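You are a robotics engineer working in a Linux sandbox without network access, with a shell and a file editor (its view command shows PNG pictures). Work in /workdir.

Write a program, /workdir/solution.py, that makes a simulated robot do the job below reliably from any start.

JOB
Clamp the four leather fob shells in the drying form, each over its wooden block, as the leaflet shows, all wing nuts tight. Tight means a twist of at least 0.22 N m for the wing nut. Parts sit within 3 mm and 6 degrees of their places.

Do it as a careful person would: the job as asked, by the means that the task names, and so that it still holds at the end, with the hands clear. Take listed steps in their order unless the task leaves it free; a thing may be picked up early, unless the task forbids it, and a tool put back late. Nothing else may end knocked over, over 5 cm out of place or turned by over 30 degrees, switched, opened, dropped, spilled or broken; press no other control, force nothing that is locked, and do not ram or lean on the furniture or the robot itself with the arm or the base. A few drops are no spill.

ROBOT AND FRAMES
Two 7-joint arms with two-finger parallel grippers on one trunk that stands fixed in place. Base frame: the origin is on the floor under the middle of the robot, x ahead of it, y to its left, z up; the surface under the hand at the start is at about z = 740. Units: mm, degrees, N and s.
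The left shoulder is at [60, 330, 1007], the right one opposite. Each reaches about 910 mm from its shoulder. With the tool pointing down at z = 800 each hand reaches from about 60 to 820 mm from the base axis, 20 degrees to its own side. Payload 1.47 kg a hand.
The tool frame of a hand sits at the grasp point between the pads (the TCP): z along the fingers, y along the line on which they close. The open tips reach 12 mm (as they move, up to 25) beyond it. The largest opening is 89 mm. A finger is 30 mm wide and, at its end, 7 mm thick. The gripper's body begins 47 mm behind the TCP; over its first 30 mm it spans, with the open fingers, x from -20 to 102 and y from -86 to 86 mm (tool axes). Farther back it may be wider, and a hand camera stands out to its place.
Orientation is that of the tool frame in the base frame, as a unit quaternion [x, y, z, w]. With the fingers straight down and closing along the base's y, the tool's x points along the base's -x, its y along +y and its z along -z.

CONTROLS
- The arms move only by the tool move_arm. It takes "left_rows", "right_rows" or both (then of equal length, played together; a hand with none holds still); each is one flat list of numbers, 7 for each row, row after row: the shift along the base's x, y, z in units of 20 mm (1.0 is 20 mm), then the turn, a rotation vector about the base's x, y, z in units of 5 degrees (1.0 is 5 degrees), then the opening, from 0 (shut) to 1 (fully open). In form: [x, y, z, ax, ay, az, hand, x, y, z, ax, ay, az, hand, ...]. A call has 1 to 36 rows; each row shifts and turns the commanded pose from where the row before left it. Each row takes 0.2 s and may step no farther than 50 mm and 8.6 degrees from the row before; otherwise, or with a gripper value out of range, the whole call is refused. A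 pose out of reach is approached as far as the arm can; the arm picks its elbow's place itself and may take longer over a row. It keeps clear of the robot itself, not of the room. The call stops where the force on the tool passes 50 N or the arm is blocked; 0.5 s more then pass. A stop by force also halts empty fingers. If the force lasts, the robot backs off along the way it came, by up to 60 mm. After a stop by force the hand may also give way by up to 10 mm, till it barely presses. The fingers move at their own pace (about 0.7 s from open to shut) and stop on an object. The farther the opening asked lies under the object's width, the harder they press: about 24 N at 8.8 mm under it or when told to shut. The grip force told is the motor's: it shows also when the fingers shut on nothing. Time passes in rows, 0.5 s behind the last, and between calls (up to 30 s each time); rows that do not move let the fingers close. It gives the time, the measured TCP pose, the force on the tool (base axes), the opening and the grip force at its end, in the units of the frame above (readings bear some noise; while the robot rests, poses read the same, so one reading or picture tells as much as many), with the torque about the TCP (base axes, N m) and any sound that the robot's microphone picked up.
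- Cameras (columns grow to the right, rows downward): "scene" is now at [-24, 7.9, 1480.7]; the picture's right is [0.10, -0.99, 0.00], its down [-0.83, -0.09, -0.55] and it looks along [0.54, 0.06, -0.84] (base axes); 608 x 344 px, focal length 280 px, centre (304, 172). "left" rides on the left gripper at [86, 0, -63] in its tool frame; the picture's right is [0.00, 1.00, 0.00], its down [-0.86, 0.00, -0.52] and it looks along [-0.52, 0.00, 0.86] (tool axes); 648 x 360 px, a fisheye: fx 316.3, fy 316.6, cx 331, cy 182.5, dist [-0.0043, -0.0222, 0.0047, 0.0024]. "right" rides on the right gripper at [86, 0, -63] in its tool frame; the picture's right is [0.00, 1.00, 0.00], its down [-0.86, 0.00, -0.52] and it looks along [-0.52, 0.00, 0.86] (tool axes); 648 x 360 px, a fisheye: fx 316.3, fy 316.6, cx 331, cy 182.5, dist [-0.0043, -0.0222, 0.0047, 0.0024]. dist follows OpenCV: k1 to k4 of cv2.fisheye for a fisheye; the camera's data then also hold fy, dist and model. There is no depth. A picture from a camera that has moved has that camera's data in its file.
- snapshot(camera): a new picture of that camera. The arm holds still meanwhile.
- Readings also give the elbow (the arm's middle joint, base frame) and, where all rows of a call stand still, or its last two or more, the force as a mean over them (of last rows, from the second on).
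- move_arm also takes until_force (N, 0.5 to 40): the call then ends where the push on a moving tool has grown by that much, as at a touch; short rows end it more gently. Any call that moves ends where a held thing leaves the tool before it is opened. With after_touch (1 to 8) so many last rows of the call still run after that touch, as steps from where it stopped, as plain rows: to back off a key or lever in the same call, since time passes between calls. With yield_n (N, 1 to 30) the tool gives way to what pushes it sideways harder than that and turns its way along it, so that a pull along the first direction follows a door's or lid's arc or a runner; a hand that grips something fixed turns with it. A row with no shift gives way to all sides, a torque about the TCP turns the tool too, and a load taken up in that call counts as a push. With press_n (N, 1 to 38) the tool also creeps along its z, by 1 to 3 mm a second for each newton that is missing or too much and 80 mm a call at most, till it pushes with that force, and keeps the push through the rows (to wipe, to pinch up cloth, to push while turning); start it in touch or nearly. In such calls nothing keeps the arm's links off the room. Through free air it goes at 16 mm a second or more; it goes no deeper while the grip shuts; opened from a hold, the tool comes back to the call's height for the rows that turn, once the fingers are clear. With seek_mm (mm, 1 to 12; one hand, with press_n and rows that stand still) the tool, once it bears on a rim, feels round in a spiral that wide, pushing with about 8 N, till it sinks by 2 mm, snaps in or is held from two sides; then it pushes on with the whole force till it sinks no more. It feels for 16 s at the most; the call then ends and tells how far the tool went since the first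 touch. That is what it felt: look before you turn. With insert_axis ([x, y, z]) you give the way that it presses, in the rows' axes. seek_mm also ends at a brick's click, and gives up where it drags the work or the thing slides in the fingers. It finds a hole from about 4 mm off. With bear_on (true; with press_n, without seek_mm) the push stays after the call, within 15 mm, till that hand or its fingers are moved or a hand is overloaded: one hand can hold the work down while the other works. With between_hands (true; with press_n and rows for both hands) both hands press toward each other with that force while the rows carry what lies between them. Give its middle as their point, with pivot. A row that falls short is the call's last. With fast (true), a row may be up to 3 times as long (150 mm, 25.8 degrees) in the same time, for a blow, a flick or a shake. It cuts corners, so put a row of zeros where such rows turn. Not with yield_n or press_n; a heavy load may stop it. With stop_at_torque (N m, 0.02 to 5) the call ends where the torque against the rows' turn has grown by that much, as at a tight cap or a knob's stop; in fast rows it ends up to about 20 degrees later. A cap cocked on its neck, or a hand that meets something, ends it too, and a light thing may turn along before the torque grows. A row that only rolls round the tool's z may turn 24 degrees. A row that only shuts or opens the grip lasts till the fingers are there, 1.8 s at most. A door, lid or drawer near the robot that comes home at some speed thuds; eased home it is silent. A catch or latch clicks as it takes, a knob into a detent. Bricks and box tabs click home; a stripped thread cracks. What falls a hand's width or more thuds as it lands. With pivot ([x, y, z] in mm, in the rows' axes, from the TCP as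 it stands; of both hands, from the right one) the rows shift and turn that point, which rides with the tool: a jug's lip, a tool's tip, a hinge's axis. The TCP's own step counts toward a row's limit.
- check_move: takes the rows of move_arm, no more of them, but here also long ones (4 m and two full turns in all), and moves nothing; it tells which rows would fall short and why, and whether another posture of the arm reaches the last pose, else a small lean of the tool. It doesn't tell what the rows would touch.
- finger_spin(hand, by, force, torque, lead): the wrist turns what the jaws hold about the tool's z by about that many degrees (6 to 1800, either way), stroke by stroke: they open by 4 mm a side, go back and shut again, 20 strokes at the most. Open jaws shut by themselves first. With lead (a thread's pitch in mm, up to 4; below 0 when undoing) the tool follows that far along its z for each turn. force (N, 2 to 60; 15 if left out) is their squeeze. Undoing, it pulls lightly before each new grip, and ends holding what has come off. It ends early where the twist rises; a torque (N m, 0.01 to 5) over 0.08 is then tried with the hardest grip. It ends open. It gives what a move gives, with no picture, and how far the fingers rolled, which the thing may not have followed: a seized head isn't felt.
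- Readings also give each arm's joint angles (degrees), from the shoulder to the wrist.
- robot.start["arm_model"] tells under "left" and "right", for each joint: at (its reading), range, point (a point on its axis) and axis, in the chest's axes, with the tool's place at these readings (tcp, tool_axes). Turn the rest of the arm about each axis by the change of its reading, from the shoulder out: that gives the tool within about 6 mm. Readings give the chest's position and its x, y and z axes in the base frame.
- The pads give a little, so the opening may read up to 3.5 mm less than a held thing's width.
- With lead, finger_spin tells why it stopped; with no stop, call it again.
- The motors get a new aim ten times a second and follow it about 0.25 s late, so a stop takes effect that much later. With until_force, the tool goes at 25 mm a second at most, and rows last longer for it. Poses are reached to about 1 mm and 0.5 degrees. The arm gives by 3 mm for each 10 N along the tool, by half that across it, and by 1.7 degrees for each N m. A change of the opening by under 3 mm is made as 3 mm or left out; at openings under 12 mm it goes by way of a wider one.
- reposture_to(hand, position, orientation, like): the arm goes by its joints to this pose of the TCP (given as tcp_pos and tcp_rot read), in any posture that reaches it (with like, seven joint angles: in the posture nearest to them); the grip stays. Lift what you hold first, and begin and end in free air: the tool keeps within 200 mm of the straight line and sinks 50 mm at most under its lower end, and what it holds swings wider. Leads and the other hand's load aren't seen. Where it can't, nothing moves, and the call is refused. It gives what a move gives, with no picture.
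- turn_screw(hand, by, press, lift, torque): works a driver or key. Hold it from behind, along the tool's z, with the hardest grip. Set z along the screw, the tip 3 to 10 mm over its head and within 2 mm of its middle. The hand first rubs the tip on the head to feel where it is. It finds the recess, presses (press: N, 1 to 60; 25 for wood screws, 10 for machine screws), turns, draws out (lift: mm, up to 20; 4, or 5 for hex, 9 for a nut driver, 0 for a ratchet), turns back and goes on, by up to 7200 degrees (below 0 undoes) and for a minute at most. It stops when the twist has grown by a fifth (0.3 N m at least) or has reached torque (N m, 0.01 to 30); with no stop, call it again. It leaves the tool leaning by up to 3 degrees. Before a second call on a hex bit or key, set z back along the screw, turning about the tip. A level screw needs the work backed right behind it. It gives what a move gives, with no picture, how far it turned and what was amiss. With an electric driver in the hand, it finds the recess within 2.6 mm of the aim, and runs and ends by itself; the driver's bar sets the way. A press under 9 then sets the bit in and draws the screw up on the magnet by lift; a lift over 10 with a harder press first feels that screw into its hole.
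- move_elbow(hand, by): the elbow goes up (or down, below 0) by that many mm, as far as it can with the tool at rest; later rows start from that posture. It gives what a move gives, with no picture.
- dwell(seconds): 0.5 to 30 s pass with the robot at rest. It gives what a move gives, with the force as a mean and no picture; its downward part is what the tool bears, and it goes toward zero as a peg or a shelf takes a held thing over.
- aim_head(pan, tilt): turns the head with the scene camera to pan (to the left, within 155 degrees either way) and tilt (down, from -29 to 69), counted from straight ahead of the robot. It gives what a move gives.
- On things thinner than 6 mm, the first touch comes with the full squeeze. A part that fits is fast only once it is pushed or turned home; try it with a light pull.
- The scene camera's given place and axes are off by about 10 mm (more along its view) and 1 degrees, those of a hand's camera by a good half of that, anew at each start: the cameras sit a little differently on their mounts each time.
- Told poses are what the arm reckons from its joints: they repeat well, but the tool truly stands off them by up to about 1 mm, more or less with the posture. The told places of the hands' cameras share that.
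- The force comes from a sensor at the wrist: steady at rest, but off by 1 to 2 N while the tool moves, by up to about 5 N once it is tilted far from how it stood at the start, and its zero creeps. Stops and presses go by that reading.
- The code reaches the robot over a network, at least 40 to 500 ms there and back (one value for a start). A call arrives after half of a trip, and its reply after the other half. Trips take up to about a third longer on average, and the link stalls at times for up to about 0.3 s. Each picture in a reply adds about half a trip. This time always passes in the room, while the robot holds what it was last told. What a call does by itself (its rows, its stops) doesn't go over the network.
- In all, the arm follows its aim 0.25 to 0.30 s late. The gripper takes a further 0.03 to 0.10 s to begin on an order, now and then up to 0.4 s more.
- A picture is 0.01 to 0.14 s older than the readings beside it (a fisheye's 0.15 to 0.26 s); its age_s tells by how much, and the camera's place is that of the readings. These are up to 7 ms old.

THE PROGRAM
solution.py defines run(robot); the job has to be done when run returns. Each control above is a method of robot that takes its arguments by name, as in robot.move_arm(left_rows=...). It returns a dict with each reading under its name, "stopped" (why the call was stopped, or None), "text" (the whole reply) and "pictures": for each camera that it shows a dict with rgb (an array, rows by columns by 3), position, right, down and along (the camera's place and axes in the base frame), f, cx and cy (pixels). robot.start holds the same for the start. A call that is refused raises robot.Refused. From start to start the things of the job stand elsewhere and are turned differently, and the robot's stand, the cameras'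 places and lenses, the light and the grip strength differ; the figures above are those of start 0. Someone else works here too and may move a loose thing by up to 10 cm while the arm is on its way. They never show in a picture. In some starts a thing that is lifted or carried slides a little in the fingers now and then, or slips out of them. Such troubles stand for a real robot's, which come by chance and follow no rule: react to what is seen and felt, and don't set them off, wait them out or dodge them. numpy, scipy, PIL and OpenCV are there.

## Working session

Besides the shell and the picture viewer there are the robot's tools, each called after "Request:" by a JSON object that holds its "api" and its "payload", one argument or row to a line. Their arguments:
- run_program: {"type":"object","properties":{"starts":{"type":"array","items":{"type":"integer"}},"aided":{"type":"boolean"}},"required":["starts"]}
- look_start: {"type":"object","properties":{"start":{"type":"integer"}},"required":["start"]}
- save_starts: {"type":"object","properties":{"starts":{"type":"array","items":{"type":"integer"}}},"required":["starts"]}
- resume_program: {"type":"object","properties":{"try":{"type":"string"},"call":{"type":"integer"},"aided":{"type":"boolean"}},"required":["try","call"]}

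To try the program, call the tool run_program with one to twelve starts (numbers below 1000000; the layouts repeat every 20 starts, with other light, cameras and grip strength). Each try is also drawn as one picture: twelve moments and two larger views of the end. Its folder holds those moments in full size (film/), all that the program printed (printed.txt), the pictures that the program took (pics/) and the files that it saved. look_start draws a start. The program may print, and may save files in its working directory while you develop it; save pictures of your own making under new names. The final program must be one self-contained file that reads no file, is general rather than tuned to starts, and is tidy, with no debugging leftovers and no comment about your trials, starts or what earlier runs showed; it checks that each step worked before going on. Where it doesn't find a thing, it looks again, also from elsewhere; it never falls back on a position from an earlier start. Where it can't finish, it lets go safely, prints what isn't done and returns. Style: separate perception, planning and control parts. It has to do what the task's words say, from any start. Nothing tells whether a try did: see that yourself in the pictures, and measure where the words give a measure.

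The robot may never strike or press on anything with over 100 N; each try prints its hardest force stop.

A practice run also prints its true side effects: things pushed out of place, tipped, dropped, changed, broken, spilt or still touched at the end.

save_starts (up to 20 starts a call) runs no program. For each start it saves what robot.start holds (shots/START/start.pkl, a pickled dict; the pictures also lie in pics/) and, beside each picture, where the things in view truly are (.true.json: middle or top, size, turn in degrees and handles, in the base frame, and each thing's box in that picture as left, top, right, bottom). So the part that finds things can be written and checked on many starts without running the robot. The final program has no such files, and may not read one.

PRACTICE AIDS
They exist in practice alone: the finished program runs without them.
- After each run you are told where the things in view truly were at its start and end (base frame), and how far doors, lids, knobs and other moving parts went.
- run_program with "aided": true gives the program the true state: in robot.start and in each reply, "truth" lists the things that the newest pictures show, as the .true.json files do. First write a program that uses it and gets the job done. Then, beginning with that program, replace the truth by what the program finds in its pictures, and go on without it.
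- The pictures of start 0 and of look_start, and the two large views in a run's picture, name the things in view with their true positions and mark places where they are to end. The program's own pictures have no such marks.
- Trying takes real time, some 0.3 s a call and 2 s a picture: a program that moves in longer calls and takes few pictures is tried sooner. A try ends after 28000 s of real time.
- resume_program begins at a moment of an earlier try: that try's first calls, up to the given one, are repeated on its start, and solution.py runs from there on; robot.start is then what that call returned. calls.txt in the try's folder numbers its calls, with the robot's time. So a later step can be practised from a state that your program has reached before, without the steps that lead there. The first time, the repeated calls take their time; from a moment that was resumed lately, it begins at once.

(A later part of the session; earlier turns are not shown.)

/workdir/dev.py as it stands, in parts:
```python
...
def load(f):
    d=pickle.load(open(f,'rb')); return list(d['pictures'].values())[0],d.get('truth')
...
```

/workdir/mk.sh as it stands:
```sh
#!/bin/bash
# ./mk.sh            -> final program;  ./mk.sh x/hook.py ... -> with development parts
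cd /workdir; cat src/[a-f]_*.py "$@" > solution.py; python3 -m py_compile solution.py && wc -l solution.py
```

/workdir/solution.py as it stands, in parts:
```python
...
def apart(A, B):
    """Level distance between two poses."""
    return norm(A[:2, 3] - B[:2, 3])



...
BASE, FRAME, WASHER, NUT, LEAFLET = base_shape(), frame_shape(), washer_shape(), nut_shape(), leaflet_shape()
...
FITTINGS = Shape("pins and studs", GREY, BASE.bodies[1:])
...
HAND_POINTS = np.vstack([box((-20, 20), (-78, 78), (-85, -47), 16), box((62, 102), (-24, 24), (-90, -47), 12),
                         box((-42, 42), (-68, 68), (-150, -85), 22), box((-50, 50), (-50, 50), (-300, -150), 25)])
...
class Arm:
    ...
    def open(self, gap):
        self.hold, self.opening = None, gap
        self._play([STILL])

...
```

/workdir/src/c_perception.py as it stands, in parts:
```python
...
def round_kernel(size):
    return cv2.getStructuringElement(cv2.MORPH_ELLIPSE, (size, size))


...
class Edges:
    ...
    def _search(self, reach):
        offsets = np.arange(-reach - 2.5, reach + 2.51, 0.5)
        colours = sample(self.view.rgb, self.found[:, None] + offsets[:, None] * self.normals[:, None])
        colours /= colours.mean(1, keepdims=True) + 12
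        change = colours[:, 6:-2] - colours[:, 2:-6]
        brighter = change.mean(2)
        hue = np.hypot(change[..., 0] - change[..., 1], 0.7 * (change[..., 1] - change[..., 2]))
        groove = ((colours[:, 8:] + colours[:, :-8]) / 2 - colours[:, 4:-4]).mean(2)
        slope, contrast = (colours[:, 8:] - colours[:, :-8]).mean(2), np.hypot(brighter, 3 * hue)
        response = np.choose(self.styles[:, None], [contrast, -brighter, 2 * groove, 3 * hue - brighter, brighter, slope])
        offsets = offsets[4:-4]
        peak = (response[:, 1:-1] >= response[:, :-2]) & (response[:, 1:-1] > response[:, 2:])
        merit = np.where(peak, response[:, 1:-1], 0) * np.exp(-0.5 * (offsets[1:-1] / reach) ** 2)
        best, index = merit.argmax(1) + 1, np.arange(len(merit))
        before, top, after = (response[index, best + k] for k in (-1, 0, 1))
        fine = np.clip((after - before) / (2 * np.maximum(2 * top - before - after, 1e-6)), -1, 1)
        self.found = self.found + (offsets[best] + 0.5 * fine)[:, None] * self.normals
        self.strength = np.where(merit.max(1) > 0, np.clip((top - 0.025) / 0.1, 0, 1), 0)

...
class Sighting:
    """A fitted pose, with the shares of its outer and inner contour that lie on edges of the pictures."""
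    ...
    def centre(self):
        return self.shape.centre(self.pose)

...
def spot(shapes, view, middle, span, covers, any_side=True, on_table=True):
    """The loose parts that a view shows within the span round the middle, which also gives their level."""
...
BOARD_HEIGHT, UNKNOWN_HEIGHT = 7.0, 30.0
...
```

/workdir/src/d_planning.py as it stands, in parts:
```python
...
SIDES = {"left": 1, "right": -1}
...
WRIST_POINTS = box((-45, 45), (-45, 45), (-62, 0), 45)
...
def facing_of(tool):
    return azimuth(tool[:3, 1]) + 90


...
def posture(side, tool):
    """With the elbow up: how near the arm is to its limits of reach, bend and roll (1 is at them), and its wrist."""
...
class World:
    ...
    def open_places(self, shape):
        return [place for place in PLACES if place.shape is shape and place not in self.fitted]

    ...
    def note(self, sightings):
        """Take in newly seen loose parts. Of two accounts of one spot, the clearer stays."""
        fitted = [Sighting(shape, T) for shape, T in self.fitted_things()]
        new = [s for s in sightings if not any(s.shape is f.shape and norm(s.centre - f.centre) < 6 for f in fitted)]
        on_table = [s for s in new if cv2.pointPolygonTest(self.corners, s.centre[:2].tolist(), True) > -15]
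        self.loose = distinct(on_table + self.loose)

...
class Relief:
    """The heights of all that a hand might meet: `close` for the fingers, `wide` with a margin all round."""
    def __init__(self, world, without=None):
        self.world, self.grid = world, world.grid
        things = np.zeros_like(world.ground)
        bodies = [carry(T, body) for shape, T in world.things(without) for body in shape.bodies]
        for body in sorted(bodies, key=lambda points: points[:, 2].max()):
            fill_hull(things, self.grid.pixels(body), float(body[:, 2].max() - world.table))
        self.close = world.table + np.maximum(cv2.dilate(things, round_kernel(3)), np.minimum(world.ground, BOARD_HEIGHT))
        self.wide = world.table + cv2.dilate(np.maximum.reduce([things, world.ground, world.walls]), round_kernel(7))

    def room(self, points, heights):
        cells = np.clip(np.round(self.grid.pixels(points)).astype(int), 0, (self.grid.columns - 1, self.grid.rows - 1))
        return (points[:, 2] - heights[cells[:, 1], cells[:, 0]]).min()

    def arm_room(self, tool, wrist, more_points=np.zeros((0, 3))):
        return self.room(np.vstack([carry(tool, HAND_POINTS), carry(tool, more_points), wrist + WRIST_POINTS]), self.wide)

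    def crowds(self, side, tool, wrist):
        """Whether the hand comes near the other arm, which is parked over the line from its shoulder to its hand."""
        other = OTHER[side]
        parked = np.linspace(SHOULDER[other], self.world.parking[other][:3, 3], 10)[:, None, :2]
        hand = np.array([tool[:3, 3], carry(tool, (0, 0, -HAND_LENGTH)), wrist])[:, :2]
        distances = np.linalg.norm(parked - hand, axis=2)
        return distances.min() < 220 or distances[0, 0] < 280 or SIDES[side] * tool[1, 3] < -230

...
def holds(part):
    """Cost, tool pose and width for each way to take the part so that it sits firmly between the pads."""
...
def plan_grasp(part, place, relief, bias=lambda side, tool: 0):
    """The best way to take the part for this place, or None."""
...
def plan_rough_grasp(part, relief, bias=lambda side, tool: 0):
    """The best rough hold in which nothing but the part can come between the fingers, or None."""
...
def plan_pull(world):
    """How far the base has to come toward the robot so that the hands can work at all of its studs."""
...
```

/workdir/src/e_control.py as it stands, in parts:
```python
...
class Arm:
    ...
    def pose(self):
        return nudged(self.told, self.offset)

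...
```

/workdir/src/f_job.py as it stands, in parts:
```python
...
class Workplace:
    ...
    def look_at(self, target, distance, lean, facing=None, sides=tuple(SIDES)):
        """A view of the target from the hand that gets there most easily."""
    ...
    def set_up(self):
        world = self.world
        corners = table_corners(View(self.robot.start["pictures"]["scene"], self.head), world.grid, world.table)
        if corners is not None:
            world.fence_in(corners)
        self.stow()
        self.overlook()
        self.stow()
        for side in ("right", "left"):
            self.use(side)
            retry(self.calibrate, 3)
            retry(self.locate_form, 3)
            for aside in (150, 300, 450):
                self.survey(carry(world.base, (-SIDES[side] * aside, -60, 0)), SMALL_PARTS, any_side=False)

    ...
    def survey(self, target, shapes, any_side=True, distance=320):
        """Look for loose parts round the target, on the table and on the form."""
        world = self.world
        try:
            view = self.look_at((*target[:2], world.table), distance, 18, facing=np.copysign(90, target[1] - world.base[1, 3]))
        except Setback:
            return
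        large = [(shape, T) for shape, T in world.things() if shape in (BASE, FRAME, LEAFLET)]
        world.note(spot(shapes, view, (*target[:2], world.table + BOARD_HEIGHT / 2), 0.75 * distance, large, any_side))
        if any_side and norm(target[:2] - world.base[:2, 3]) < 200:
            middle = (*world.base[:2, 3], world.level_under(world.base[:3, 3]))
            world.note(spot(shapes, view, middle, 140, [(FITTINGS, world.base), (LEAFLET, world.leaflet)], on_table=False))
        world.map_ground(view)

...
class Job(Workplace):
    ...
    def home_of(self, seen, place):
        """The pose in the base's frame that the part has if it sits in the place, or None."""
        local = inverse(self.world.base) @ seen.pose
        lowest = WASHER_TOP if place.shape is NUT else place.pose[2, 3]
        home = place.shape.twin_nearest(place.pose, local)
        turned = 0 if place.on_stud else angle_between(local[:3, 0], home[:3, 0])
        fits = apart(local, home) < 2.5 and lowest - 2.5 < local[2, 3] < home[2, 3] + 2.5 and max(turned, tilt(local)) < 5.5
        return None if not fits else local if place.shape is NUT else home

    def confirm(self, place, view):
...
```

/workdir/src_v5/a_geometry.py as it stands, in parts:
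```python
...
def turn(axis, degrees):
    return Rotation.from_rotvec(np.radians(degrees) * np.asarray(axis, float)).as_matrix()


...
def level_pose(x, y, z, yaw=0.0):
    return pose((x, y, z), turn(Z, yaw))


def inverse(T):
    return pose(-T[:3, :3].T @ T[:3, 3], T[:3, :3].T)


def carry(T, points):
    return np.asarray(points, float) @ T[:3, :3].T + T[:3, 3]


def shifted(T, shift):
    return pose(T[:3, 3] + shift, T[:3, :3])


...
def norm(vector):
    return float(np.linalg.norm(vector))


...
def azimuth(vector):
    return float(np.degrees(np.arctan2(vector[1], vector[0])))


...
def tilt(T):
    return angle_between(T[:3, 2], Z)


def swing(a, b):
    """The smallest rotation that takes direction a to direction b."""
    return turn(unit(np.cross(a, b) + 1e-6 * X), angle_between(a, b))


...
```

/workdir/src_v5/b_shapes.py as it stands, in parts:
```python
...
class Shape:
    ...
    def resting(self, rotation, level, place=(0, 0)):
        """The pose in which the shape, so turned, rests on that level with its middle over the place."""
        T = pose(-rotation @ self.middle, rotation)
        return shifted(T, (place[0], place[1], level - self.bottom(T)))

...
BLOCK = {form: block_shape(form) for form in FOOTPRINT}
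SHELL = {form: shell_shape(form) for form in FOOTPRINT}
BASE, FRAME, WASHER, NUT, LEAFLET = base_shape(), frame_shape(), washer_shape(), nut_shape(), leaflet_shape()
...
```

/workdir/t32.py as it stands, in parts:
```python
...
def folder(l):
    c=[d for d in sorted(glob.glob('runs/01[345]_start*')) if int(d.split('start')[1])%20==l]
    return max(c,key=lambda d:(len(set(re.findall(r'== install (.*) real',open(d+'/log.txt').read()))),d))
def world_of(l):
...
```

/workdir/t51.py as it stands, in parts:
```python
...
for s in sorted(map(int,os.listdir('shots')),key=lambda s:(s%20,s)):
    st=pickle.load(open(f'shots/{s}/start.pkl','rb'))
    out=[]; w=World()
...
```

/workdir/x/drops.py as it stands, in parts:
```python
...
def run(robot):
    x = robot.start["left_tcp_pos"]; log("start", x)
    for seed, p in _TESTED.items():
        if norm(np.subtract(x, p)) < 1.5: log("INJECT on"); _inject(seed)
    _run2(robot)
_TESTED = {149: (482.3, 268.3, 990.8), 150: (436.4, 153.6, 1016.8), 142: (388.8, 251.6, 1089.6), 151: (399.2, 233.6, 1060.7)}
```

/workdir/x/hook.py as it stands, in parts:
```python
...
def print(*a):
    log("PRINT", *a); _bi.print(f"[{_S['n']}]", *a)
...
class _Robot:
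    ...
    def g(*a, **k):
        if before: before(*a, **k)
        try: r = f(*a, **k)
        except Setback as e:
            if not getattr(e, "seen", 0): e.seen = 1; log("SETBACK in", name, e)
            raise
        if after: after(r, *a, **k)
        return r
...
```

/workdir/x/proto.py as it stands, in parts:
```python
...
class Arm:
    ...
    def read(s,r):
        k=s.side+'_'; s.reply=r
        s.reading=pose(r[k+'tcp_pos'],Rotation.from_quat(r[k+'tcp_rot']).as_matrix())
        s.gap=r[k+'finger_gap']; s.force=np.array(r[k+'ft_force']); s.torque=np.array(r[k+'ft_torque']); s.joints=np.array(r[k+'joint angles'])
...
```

```bash
cd /workdir; cat > t57.py <<'EOF'
from t32 import *
for l,c in ((17,(192.6,174.2)),(18,(631.8,-187.7))):
    print(folder(l)); w=world_of(l); part=min(w.loose,key=lambda p:norm(p.centre[:2]-c)); print(part.shape.name,part.centre,tilt(part.pose),azimuth(part.pose[:3,0]),'base',w.base[:3,3],'leaflet',w.leaflet[:3,3])
    rel=Relief(w,part)
    for cost,tool,width in holds(part):
        print('  ',cost,round(width),round(facing_of(tool)),round(180-tilt(tool)),[(posture(sd,tool)[0].max().round(2),rel.crowds(sd,tool,posture(sd,tool)[1]),rel.arm_room(tool,posture(sd,tool)[1]).round()) for sd in SIDES])
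    t=time.time(); g=plan_rough_grasp(part,rel); print(g and (g.side,g.cost,g.cramped,g.hold.width,facing_of(g.tool),180-tilt(g.tool)),time.time()-t)
EOF
python3 t57.py; grep -n "identify wing\|grasp\|PRINT\|== install wing" runs/015_start117/log.txt | tail -22 | cut -c1-220;  grep -n "identify wing\|grasp\|PRINT\|== install wing" runs/015_start118/log.txt | tail -22| cut -c1-220
```

```text
runs/015_start117
wing nut [192.6 174.2 747.6] 21.800000000286534 179.3 base [533.   80.6 756. ] leaflet [696.07  67.74 726.02]
   0 38 269 22 [(np.float64(1.41), np.False_, np.float64(-1869.0)), (np.float64(1.03), np.True_, np.float64(-1869.0))]
   10 38 269 22 [(np.float64(1.39), np.False_, np.float64(-1868.0)), (np.float64(1.03), np.True_, np.float64(-1868.0))]
   10 38 269 22 [(np.float64(1.42), np.False_, np.float64(-1890.0)), (np.float64(1.03), np.True_, np.float64(-1890.0))]
   14 38 269 47 [(np.float64(1.19), np.False_, np.float64(-1942.0)), (np.float64(1.22), np.True_, np.float64(-1942.0))]
   14 38 269 4 [(np.float64(1.16), np.False_, np.float64(-1789.0)), (np.float64(0.99), np.True_, np.float64(45.0))]
   0 38 89 22 [(np.float64(1.41), np.False_, np.float64(-1869.0)), (np.float64(0.0), np.True_, np.float64(-1869.0))]
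   10 38 89 22 [(np.float64(1.42), np.False_, np.float64(-1890.0)), (np.float64(0.0), np.True_, np.float64(-1890.0))]
   10 38 89 22 [(np.float64(1.39), np.False_, np.float64(-1868.0)), (np.float64(0.0), np.True_, np.float64(-1868.0))]
   14 38 89 3 [(np.float64(0.91), np.False_, np.float64(-1780.0)), (np.float64(0.45), np.True_, np.float64(47.0))]
   14 38 89 40 [(np.float64(1.32), np.False_, np.float64(-1930.0)), (np.float64(0.82), np.True_, np.float64(-1930.0))]
None 0.0934593677520752
runs/015_start118
wing nut [ 631.8 -187.7  748.4] 92.5999999999948 -77.10000000000001 base [534.8  -4.7 756. ] leaflet [669.41  45.1  737.18]
   0 38 13 0 [(np.float64(1.8), np.False_, np.float64(-58.0)), (np.float64(0.01), np.False_, np.float64(-58.0))]
   18 38 13 30 [(np.float64(2.85), np.False_, np.float64(-125.0)), (np.float64(1.22), np.False_, np.float64(-125.0))]
   14 38 13 0 [(np.float64(1.74), np.False_, np.float64(-39.0)), (np.float64(0.05), np.False_, np.float64(-39.0))]
   14 38 13 25 [(np.float64(1.06), np.False_, np.float64(18.0)), (np.float64(1.58), np.False_, np.float64(18.0))]
   0 38 193 0 [(np.float64(1.67), np.False_, np.float64(27.0)), (np.float64(1.43), np.False_, np.float64(27.0))]
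   18 38 193 30 [(np.float64(0.94), np.False_, np.float64(-11.0)), (np.float64(1.43), np.False_, np.float64(-11.0))]
   14 38 193 0 [(np.float64(1.74), np.False_, np.float64(27.0)), (np.float64(1.43), np.False_, np.float64(27.0))]
   14 38 193 25 [(np.float64(2.61), np.False_, np.float64(20.0)), (np.float64(1.44), np.False_, np.float64(20.0))]
('right', np.float64(8.059554227791976), np.float64(5.001368103045096), np.float64(30.021062029543113), 80.0, 0.00011459347209097359) 0.10480523109436035
791:[459 722] identify wing nut c[ 461.6 -260.1  751.8] yaw 93.7 tilt 4.7 q0.96 d0.80 v1.00 -> wing nut c[ 461.3 -260.2  756.7] yaw 94.3 tilt 1.2 q0.80 d0.80 v1.00  TRUE wing nut [398.0, -260.0, 757.0] yaw 82.0 tilt 0
792:[459 722] grasp right [ 461.7 -260.1  777.9] tw -6 ln 1 w 38.0/54 cost 2.5 det 0
893:[535 836] == install wing nut [108. -45.] real 2696
895:[535 836] grasp left [233.5 169.2 767.9] tw 8 ln 0 w 38.1/54 cost 196.2 det 3
903:[541 845] identify wing nut c[225.6 174.7 750.5] yaw 55.4 tilt 114.3 q0.65 d0.80 v1.00 -> wing nut c[192.6 174.2 747.6] yaw 179.3 tilt 21.8 q0.55 d0.80 v1.00  TRUE brass washer [485.0, 187.0, 771.0] yaw 120.0 tilt 0
904:[541 845] grasp left [198.5 165.4 770. ] tw 139 ln 15 w 38.0/54 cost 32.9 det 0
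911:[545 855] PRINT Trying again, as the fingers closed to 0 mm, not 38 mm.
921:[550 861] grasp right [ 401.  -261.3  772.5] tw -11 ln 12 w 38.0/54 cost 5.1 det 0
932:[558 874] identify wing nut c[ 396.7 -260.1  751.8] yaw 90.3 tilt 12.1 q0.91 d0.80 v1.00 -> wing nut c[ 397.3 -260.5  756.3] yaw 82.3 tilt 0.7 q0.78 d0.80 v1.00  TRUE wing nut [398.0, -260.0, 757.0] yaw 82.0 tilt 0
933:[558 874] grasp right [ 397.6 -260.6  777.6] tw -19 ln 1 w 38.0/54 cost 3.9 det 0
1030:[634 989] == install wing nut [-108.   45.] real 3392
1032:[634 989] grasp left [198.9 168.3 771.4] tw -41 ln 18 w 38.0/54 cost 36.8 det 0
1041:[641 1000] identify wing nut c[192.6 174.2 747.6] yaw 179.3 tilt 21.8 q0.55 d0.80 v1.00 -> None  TRUE brass washer [485.0, 187.0, 771.0] yaw 120.0 tilt 0
1049:[645 1010] grasp right [ 451.5 -421.2  764.9] tw 93 ln 0 w 38.1/54 cost 68.1 det 1
1060:[653 1024] identify wing nut c[ 449.9 -429.9  748.4] yaw -10.4 tilt 90.5 q0.96 d0.80 v1.00 -> wing nut c[ 449.7 -430.2  748.2] yaw -9.6 tilt 91.0 q0.74 d0.80 v1.00  TRUE wing nut [450.0, -430.0, 748.0] yaw 170.0 til
1061:[653 1024] grasp right [ 451.2 -421.4  764.9] tw 94 ln 0 w 38.0/54 cost 64.1 det 1
1079:[665 1048] grasp right [ 648.3 -258.7  776.1] tw -81 ln 25 w 38.0/54 cost 14.9 det 0
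1085:[669 1052] identify wing nut c[ 648.6 -259.8  750.8] yaw -163.9 tilt 0.0 q1.00 d1.00 v1.00 -> None  TRUE wing nut [649.0, -248.0, 751.0] yaw 9.0 tilt 0
1093:[671 1055] grasp right [ 648.4 -251.3  774.3] tw -82 ln 15 w 38.0/54 cost 15.1 det 0
1101:[675 1060] identify wing nut c[ 648.6 -247.6  749.2] yaw 15.9 tilt 10.9 q0.84 d0.80 v1.00 -> wing nut c[ 646.4 -247.   746.8] yaw 9.7 tilt 2.3 q0.64 d0.80 v1.00  TRUE wing nut [649.0, -248.0, 751.0] yaw 9.0 tilt 0
1102:[675 1060] grasp right [ 647.  -246.4  772.1] tw -88 ln 23 w 38.0/54 cost 15.8 det 0
1520:[970 1492] PRINT The shells are clamped and all wing nuts are tight.
609:[327 686] grasp left [ 404.  -129.9  765. ] tw 79 ln 0 w 38.1/54 cost 60.1 det 1
614:[331 690] identify wing nut c[ 396.  -133.7  748.5] yaw -64.6 tilt 90.0 q1.00 d1.00 v1.00 -> wing nut c[ 395.8 -131.8  748.8] yaw -64.9 tilt 89.2 q0.79 d0.80 v1.00  TRUE brass washer [495.0, -113.0, 771.0] yaw 115.0 
615:[331 690] grasp left [ 403.9 -128.   765.1] tw 78 ln 0 w 37.6/54 cost 60.1 det 1
628:[340 713] grasp left [396.4 -92.6 772.5] tw 85 ln 0 w 38.0/54 cost 3.6 det 0
633:[344 718] identify wing nut c[396.4 -92.6 751.2] yaw -56.9 tilt 0.0 q1.00 d1.00 v1.00 -> wing nut c[ 390.  -102.1  751.4] yaw 124.9 tilt 1.5 q0.81 d0.80 v1.00  TRUE brass washer [495.0, -113.0, 771.0] yaw 115.0 tilt 
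634:[344 718] grasp left [ 390.5 -101.9  772.6] tw 87 ln 2 w 38.0/54 cost 3.4 det 0
732:[418 869] == install wing nut [-108.  -45.] real 2339
734:[418 869] grasp right [ 466.  -311.6  777. ] tw 9 ln 3 w 38.0/54 cost 2.6 det 0
740:[422 875] identify wing nut c[ 465.5 -310.7  755.8] yaw 101.7 tilt 2.5 q0.93 d0.80 v1.00 -> wing nut c[ 465.6 -311.2  756.6] yaw 100.9 tilt 1.5 q0.81 d0.80 v1.00  TRUE wing nut [403.0, -318.0, 757.0] yaw 89.0 tilt 0
741:[422 875] grasp right [ 466.2 -311.1  777.8] tw 8 ln 2 w 38.0/54 cost 1.3 det 0
844:[499 1029] == install wing nut [108. -45.] real 3161
846:[499 1029] grasp right [ 402.  -319.1  776.8] tw -3 ln 3 w 38.0/54 cost 4.5 det 0
852:[504 1037] identify wing nut c[ 401.7 -318.2  755.6] yaw 89.0 tilt 2.6 q0.93 d0.80 v1.00 -> wing nut c[ 401.9 -318.6  756.6] yaw 89.2 tilt 1.2 q0.80 d0.80 v1.00  TRUE wing nut [403.0, -318.0, 757.0] yaw 89.0 tilt 0
853:[504 1037] grasp right [ 402.3 -318.8  777.9] tw -3 ln 1 w 38.0/54 cost 3.4 det 0
947:[576 1180] == install wing nut [-108.   45.] real 3934
949:[576 1180] grasp right [ 574.1 -375.1  762.6] tw 114 ln 0 w 38.1/54 cost 63.3 det 1
957:[582 1192] identify wing nut c[ 577.  -383.6  745.9] yaw 18.9 tilt 93.0 q0.96 d0.80 v1.00 -> wing nut c[ 576.  -383.6  747.8] yaw 19.0 tilt 92.0 q0.70 d0.80 v1.00  TRUE wing nut [577.0, -383.0, 748.0] yaw -161.0 tilt
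958:[582 1192] grasp right [ 573.  -375.2  764.5] tw 114 ln 0 w 38.0/54 cost 61.0 det 1
970:[590 1213] grasp right [ 690.  -218.7  772.5] tw 80 ln 0 w 38.0/54 cost 2.9 det 0
976:[594 1218] identify wing nut c[ 690.  -218.7  751.2] yaw 0.3 tilt 0.0 q1.00 d1.00 v1.00 -> wing nut c[ 688.  -226.4  750.3] yaw 176.2 tilt 2.5 q0.76 d0.80 v1.00  TRUE wing nut [689.0, -226.0, 751.0] yaw 176.0 tilt 0
977:[594 1218] grasp right [ 687.9 -225.5  771.5] tw -103 ln 2 w 38.0/54 cost 3.4 det 0
1399:[890 1807] PRINT The shells are clamped and all wing nuts are tight.
```

```bash
cd /workdir; sed -n 575,609p runs/015_start118/log.txt | grep -v "  \. " | cut -c1-220; cat > t58.py <<'EOF'
from t32 import *
# awkward spots: how often is there a firm or a rough grasp for parts dropped round the form?
rng=np.random.default_rng(0)
import collections
res=collections.Counter(); bad=[]
for l in (9,2,5,14):
    w=world_of(l); w.leaflet=level_pose(*w.leaflet[:2,3],740,azimuth(w.leaflet[:3,0])); w.base=shifted(w.base,-X*plan_pull(w)); w.loose=[]; w.ground[:]=np.where(w.ground>0,0,0)
    for k in range(60):
        sh=[NUT,WASHER,BLOCK['oval'],SHELL['square']][k%4]; sides=sh.usual_sides+sh.other_sides
        while True:
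            p=carry(w.base,(rng.uniform(-200,200),rng.uniform(-150,170),0)); T=sh.resting(turn(Z,rng.uniform(0,360))@swing(sides[rng.integers(len(sides))],-Z),740,p)
            q=carry(inverse(w.base)@T,sh.points); ql=carry(inverse(w.leaflet)@T,sh.points)
            if not np.any((np.abs(q[:,0])<130)&(np.abs(q[:,1])<75)) and not np.any((ql[:,0]>0)&(np.abs(ql[:,1])<212)): break
        part=Sighting(sh,T,1,1,1); rel=Relief(w); pl=w.open_places(sh)[0]
        g=plan_grasp(part,pl,rel); cr=np.inf if g is None else g.cramped; kind='firm' if cr<=25 else 'cramped' if g else 'none'
        if cr>25:
            r=plan_rough_grasp(part,rel)
            if r and r.cramped<cr-20: kind+='->rough'
        res[sh.name,kind]+=1
        if kind in('none','cramped'): bad.append((l,sh.name,kind,round(min(cr,999)),q.mean(0)[:2].round(),round(ql[:,0].max()),round(tilt(T)),p[:2].round()))
for k in sorted(res): print(k,res[k])
for b in bad: print(b)
EOF
time python3 t58.py
```

```text
[305 638] miss [-0.3 -0.2  1.5 -0.  -0.1  0.1]
[308 645] == put_down wing nut [108.  45.] real 1466
[313 656] == examine wing nut [108.  45.] real 1481
[313 656] grasp left [ 404.  -130.3  765. ] tw 79 ln 0 w 38.1/54 cost 62.1 det 1
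[315 663] miss [ 0.9 -0.1  1.2 -0.1 -0.1 -0.4]
[318 665] identify wing nut c[ 396.  -134.1  748.5] yaw -64.4 tilt 90.0 q1.00 d1.00 v1.00 -> wing nut c[ 396.8 -133.8  748.3] yaw -63.2 tilt 123.1 q0.78 d0.80 v1.00  TRUE brass washer [495.0, -113.0, 771.0] yaw 115.0 til
[318 665] grasp left [ 405.4 -129.5  765.2] tw 80 ln 0 w 38.1/54 cost 120.1 det 2
[318 665] == take real 1494
[322 675] == put_down wing nut [108.  45.] real 1504
[327 686] == examine wing nut [108.  45.] real 1518
[327 686] grasp left [ 404.  -129.9  765. ] tw 79 ln 0 w 38.1/54 cost 60.1 det 1
('oval block', 'cramped->rough') 6
('oval block', 'firm') 52
('oval block', 'none->rough') 2
('square shell', 'cramped->rough') 1
('square shell', 'firm') 59
('washer', 'cramped->rough') 6
('washer', 'firm') 48
('washer', 'none->rough') 6
('wing nut', 'cramped->rough') 6
('wing nut', 'firm') 49
('wing nut', 'none->rough') 5
real	0m9.216s
user	0m9.268s
sys	0m0.187s
```

```bash
cd /workdir; python3 - <<'EOF'
def sub(path, old, new):
    s = open(path).read(); assert s.count(old) == 1, (path, s.count(old), old[:60]); open(path, "w").write(s.replace(old, new))
C,P,J="src/c_perception.py","src/d_planning.py","src/f_job.py"
sub(C,"""        response = np.choose(self.styles[:, None], [contrast, -brighter, 2 * groove, 3 * hue - brighter, brighter, slope])
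""","""        by_style = [contrast, -brighter, 2 * groove, 3 * hue - brighter, brighter, slope]
        response = np.choose(self.styles[:, None], by_style)
""")
sub(P,"""        self.close = world.table + np.maximum(cv2.dilate(things, round_kernel(3)), np.minimum(world.ground, BOARD_HEIGHT))
""","""        boards = np.minimum(world.ground, BOARD_HEIGHT)
        self.close = world.table + np.maximum(cv2.dilate(things, round_kernel(3)), boards)
""")
sub(P,"""        return self.room(np.vstack([carry(tool, HAND_POINTS), carry(tool, more_points), wrist + WRIST_POINTS]), self.wide)
""","""        points = np.vstack([carry(tool, HAND_POINTS), carry(tool, more_points), wrist + WRIST_POINTS])
        return self.room(points, self.wide)
""")
sub(J,"""        world = self.world
        try:
            view = self.look_at((*target[:2], world.table), distance, 18, facing=np.copysign(90, target[1] - world.base[1, 3]))
""","""        world = self.world
        outward = np.copysign(90, target[1] - world.base[1, 3])
        try:
            view = self.look_at((*target[:2], world.table), distance, 18, facing=outward)
""")
sub(J,"""            world.note(spot(shapes, view, middle, 140, [(FITTINGS, world.base), (LEAFLET, world.leaflet)], on_table=False))
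""","""            covers = [(FITTINGS, world.base), (LEAFLET, world.leaflet)]
            world.note(spot(shapes, view, middle, 140, covers, on_table=False))
""")
sub(J,"""        fits = apart(local, home) < 2.5 and lowest - 2.5 < local[2, 3] < home[2, 3] + 2.5 and max(turned, tilt(local)) < 5.5
        return None if not fits else local if place.shape is NUT else home
""","""        at_height_of_place = lowest - 2.5 < local[2, 3] < home[2, 3] + 2.5
        if at_height_of_place and apart(local, home) < 2.5 and max(turned, tilt(local)) < 5.5:
            return local if place.shape is NUT else home
        return None
""")
import pickle
t={s:tuple(pickle.load(open(f'shots/{s}/start.pkl','rb'))['left_tcp_pos']) for s in (149,142,1005,1014)}
s=open('x/drops.py').read(); s=s[:s.index('_TESTED = ')]+'_TESTED = %r\n'%t; open('x/drops.py','w').write(s); print(t)
EOF
awk 'length > 120 {print FILENAME": "FNR": "length}' src/*.py; ./mk.sh x/hook.py x/drops.py; python3 -m pyflakes solution.py 2>&1 | head; grep -n '"limit"' x/hook.py | cut -c1-150
```

```text
{149: (482.3, 268.3, 990.8), 142: (388.8, 251.6, 1089.6), 1005: (445.1, 126.5, 1041.0), 1014: (295.5, 654.1, 1033.3)}
2280 solution.py
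python3.13: No module named pyflakes
24:            if _time.time() - _S["t0"] > _S.get("limit", 9000): raise TimeoutError("development time limit")
```

```bash
cd /workdir; sed -i 's/_S.get("limit", 9000)/_S.get("limit", 12500)/' x/hook.py; ./mk.sh x/hook.py x/drops.py; cp -r src src_v6
```

```text
2280 solution.py
```

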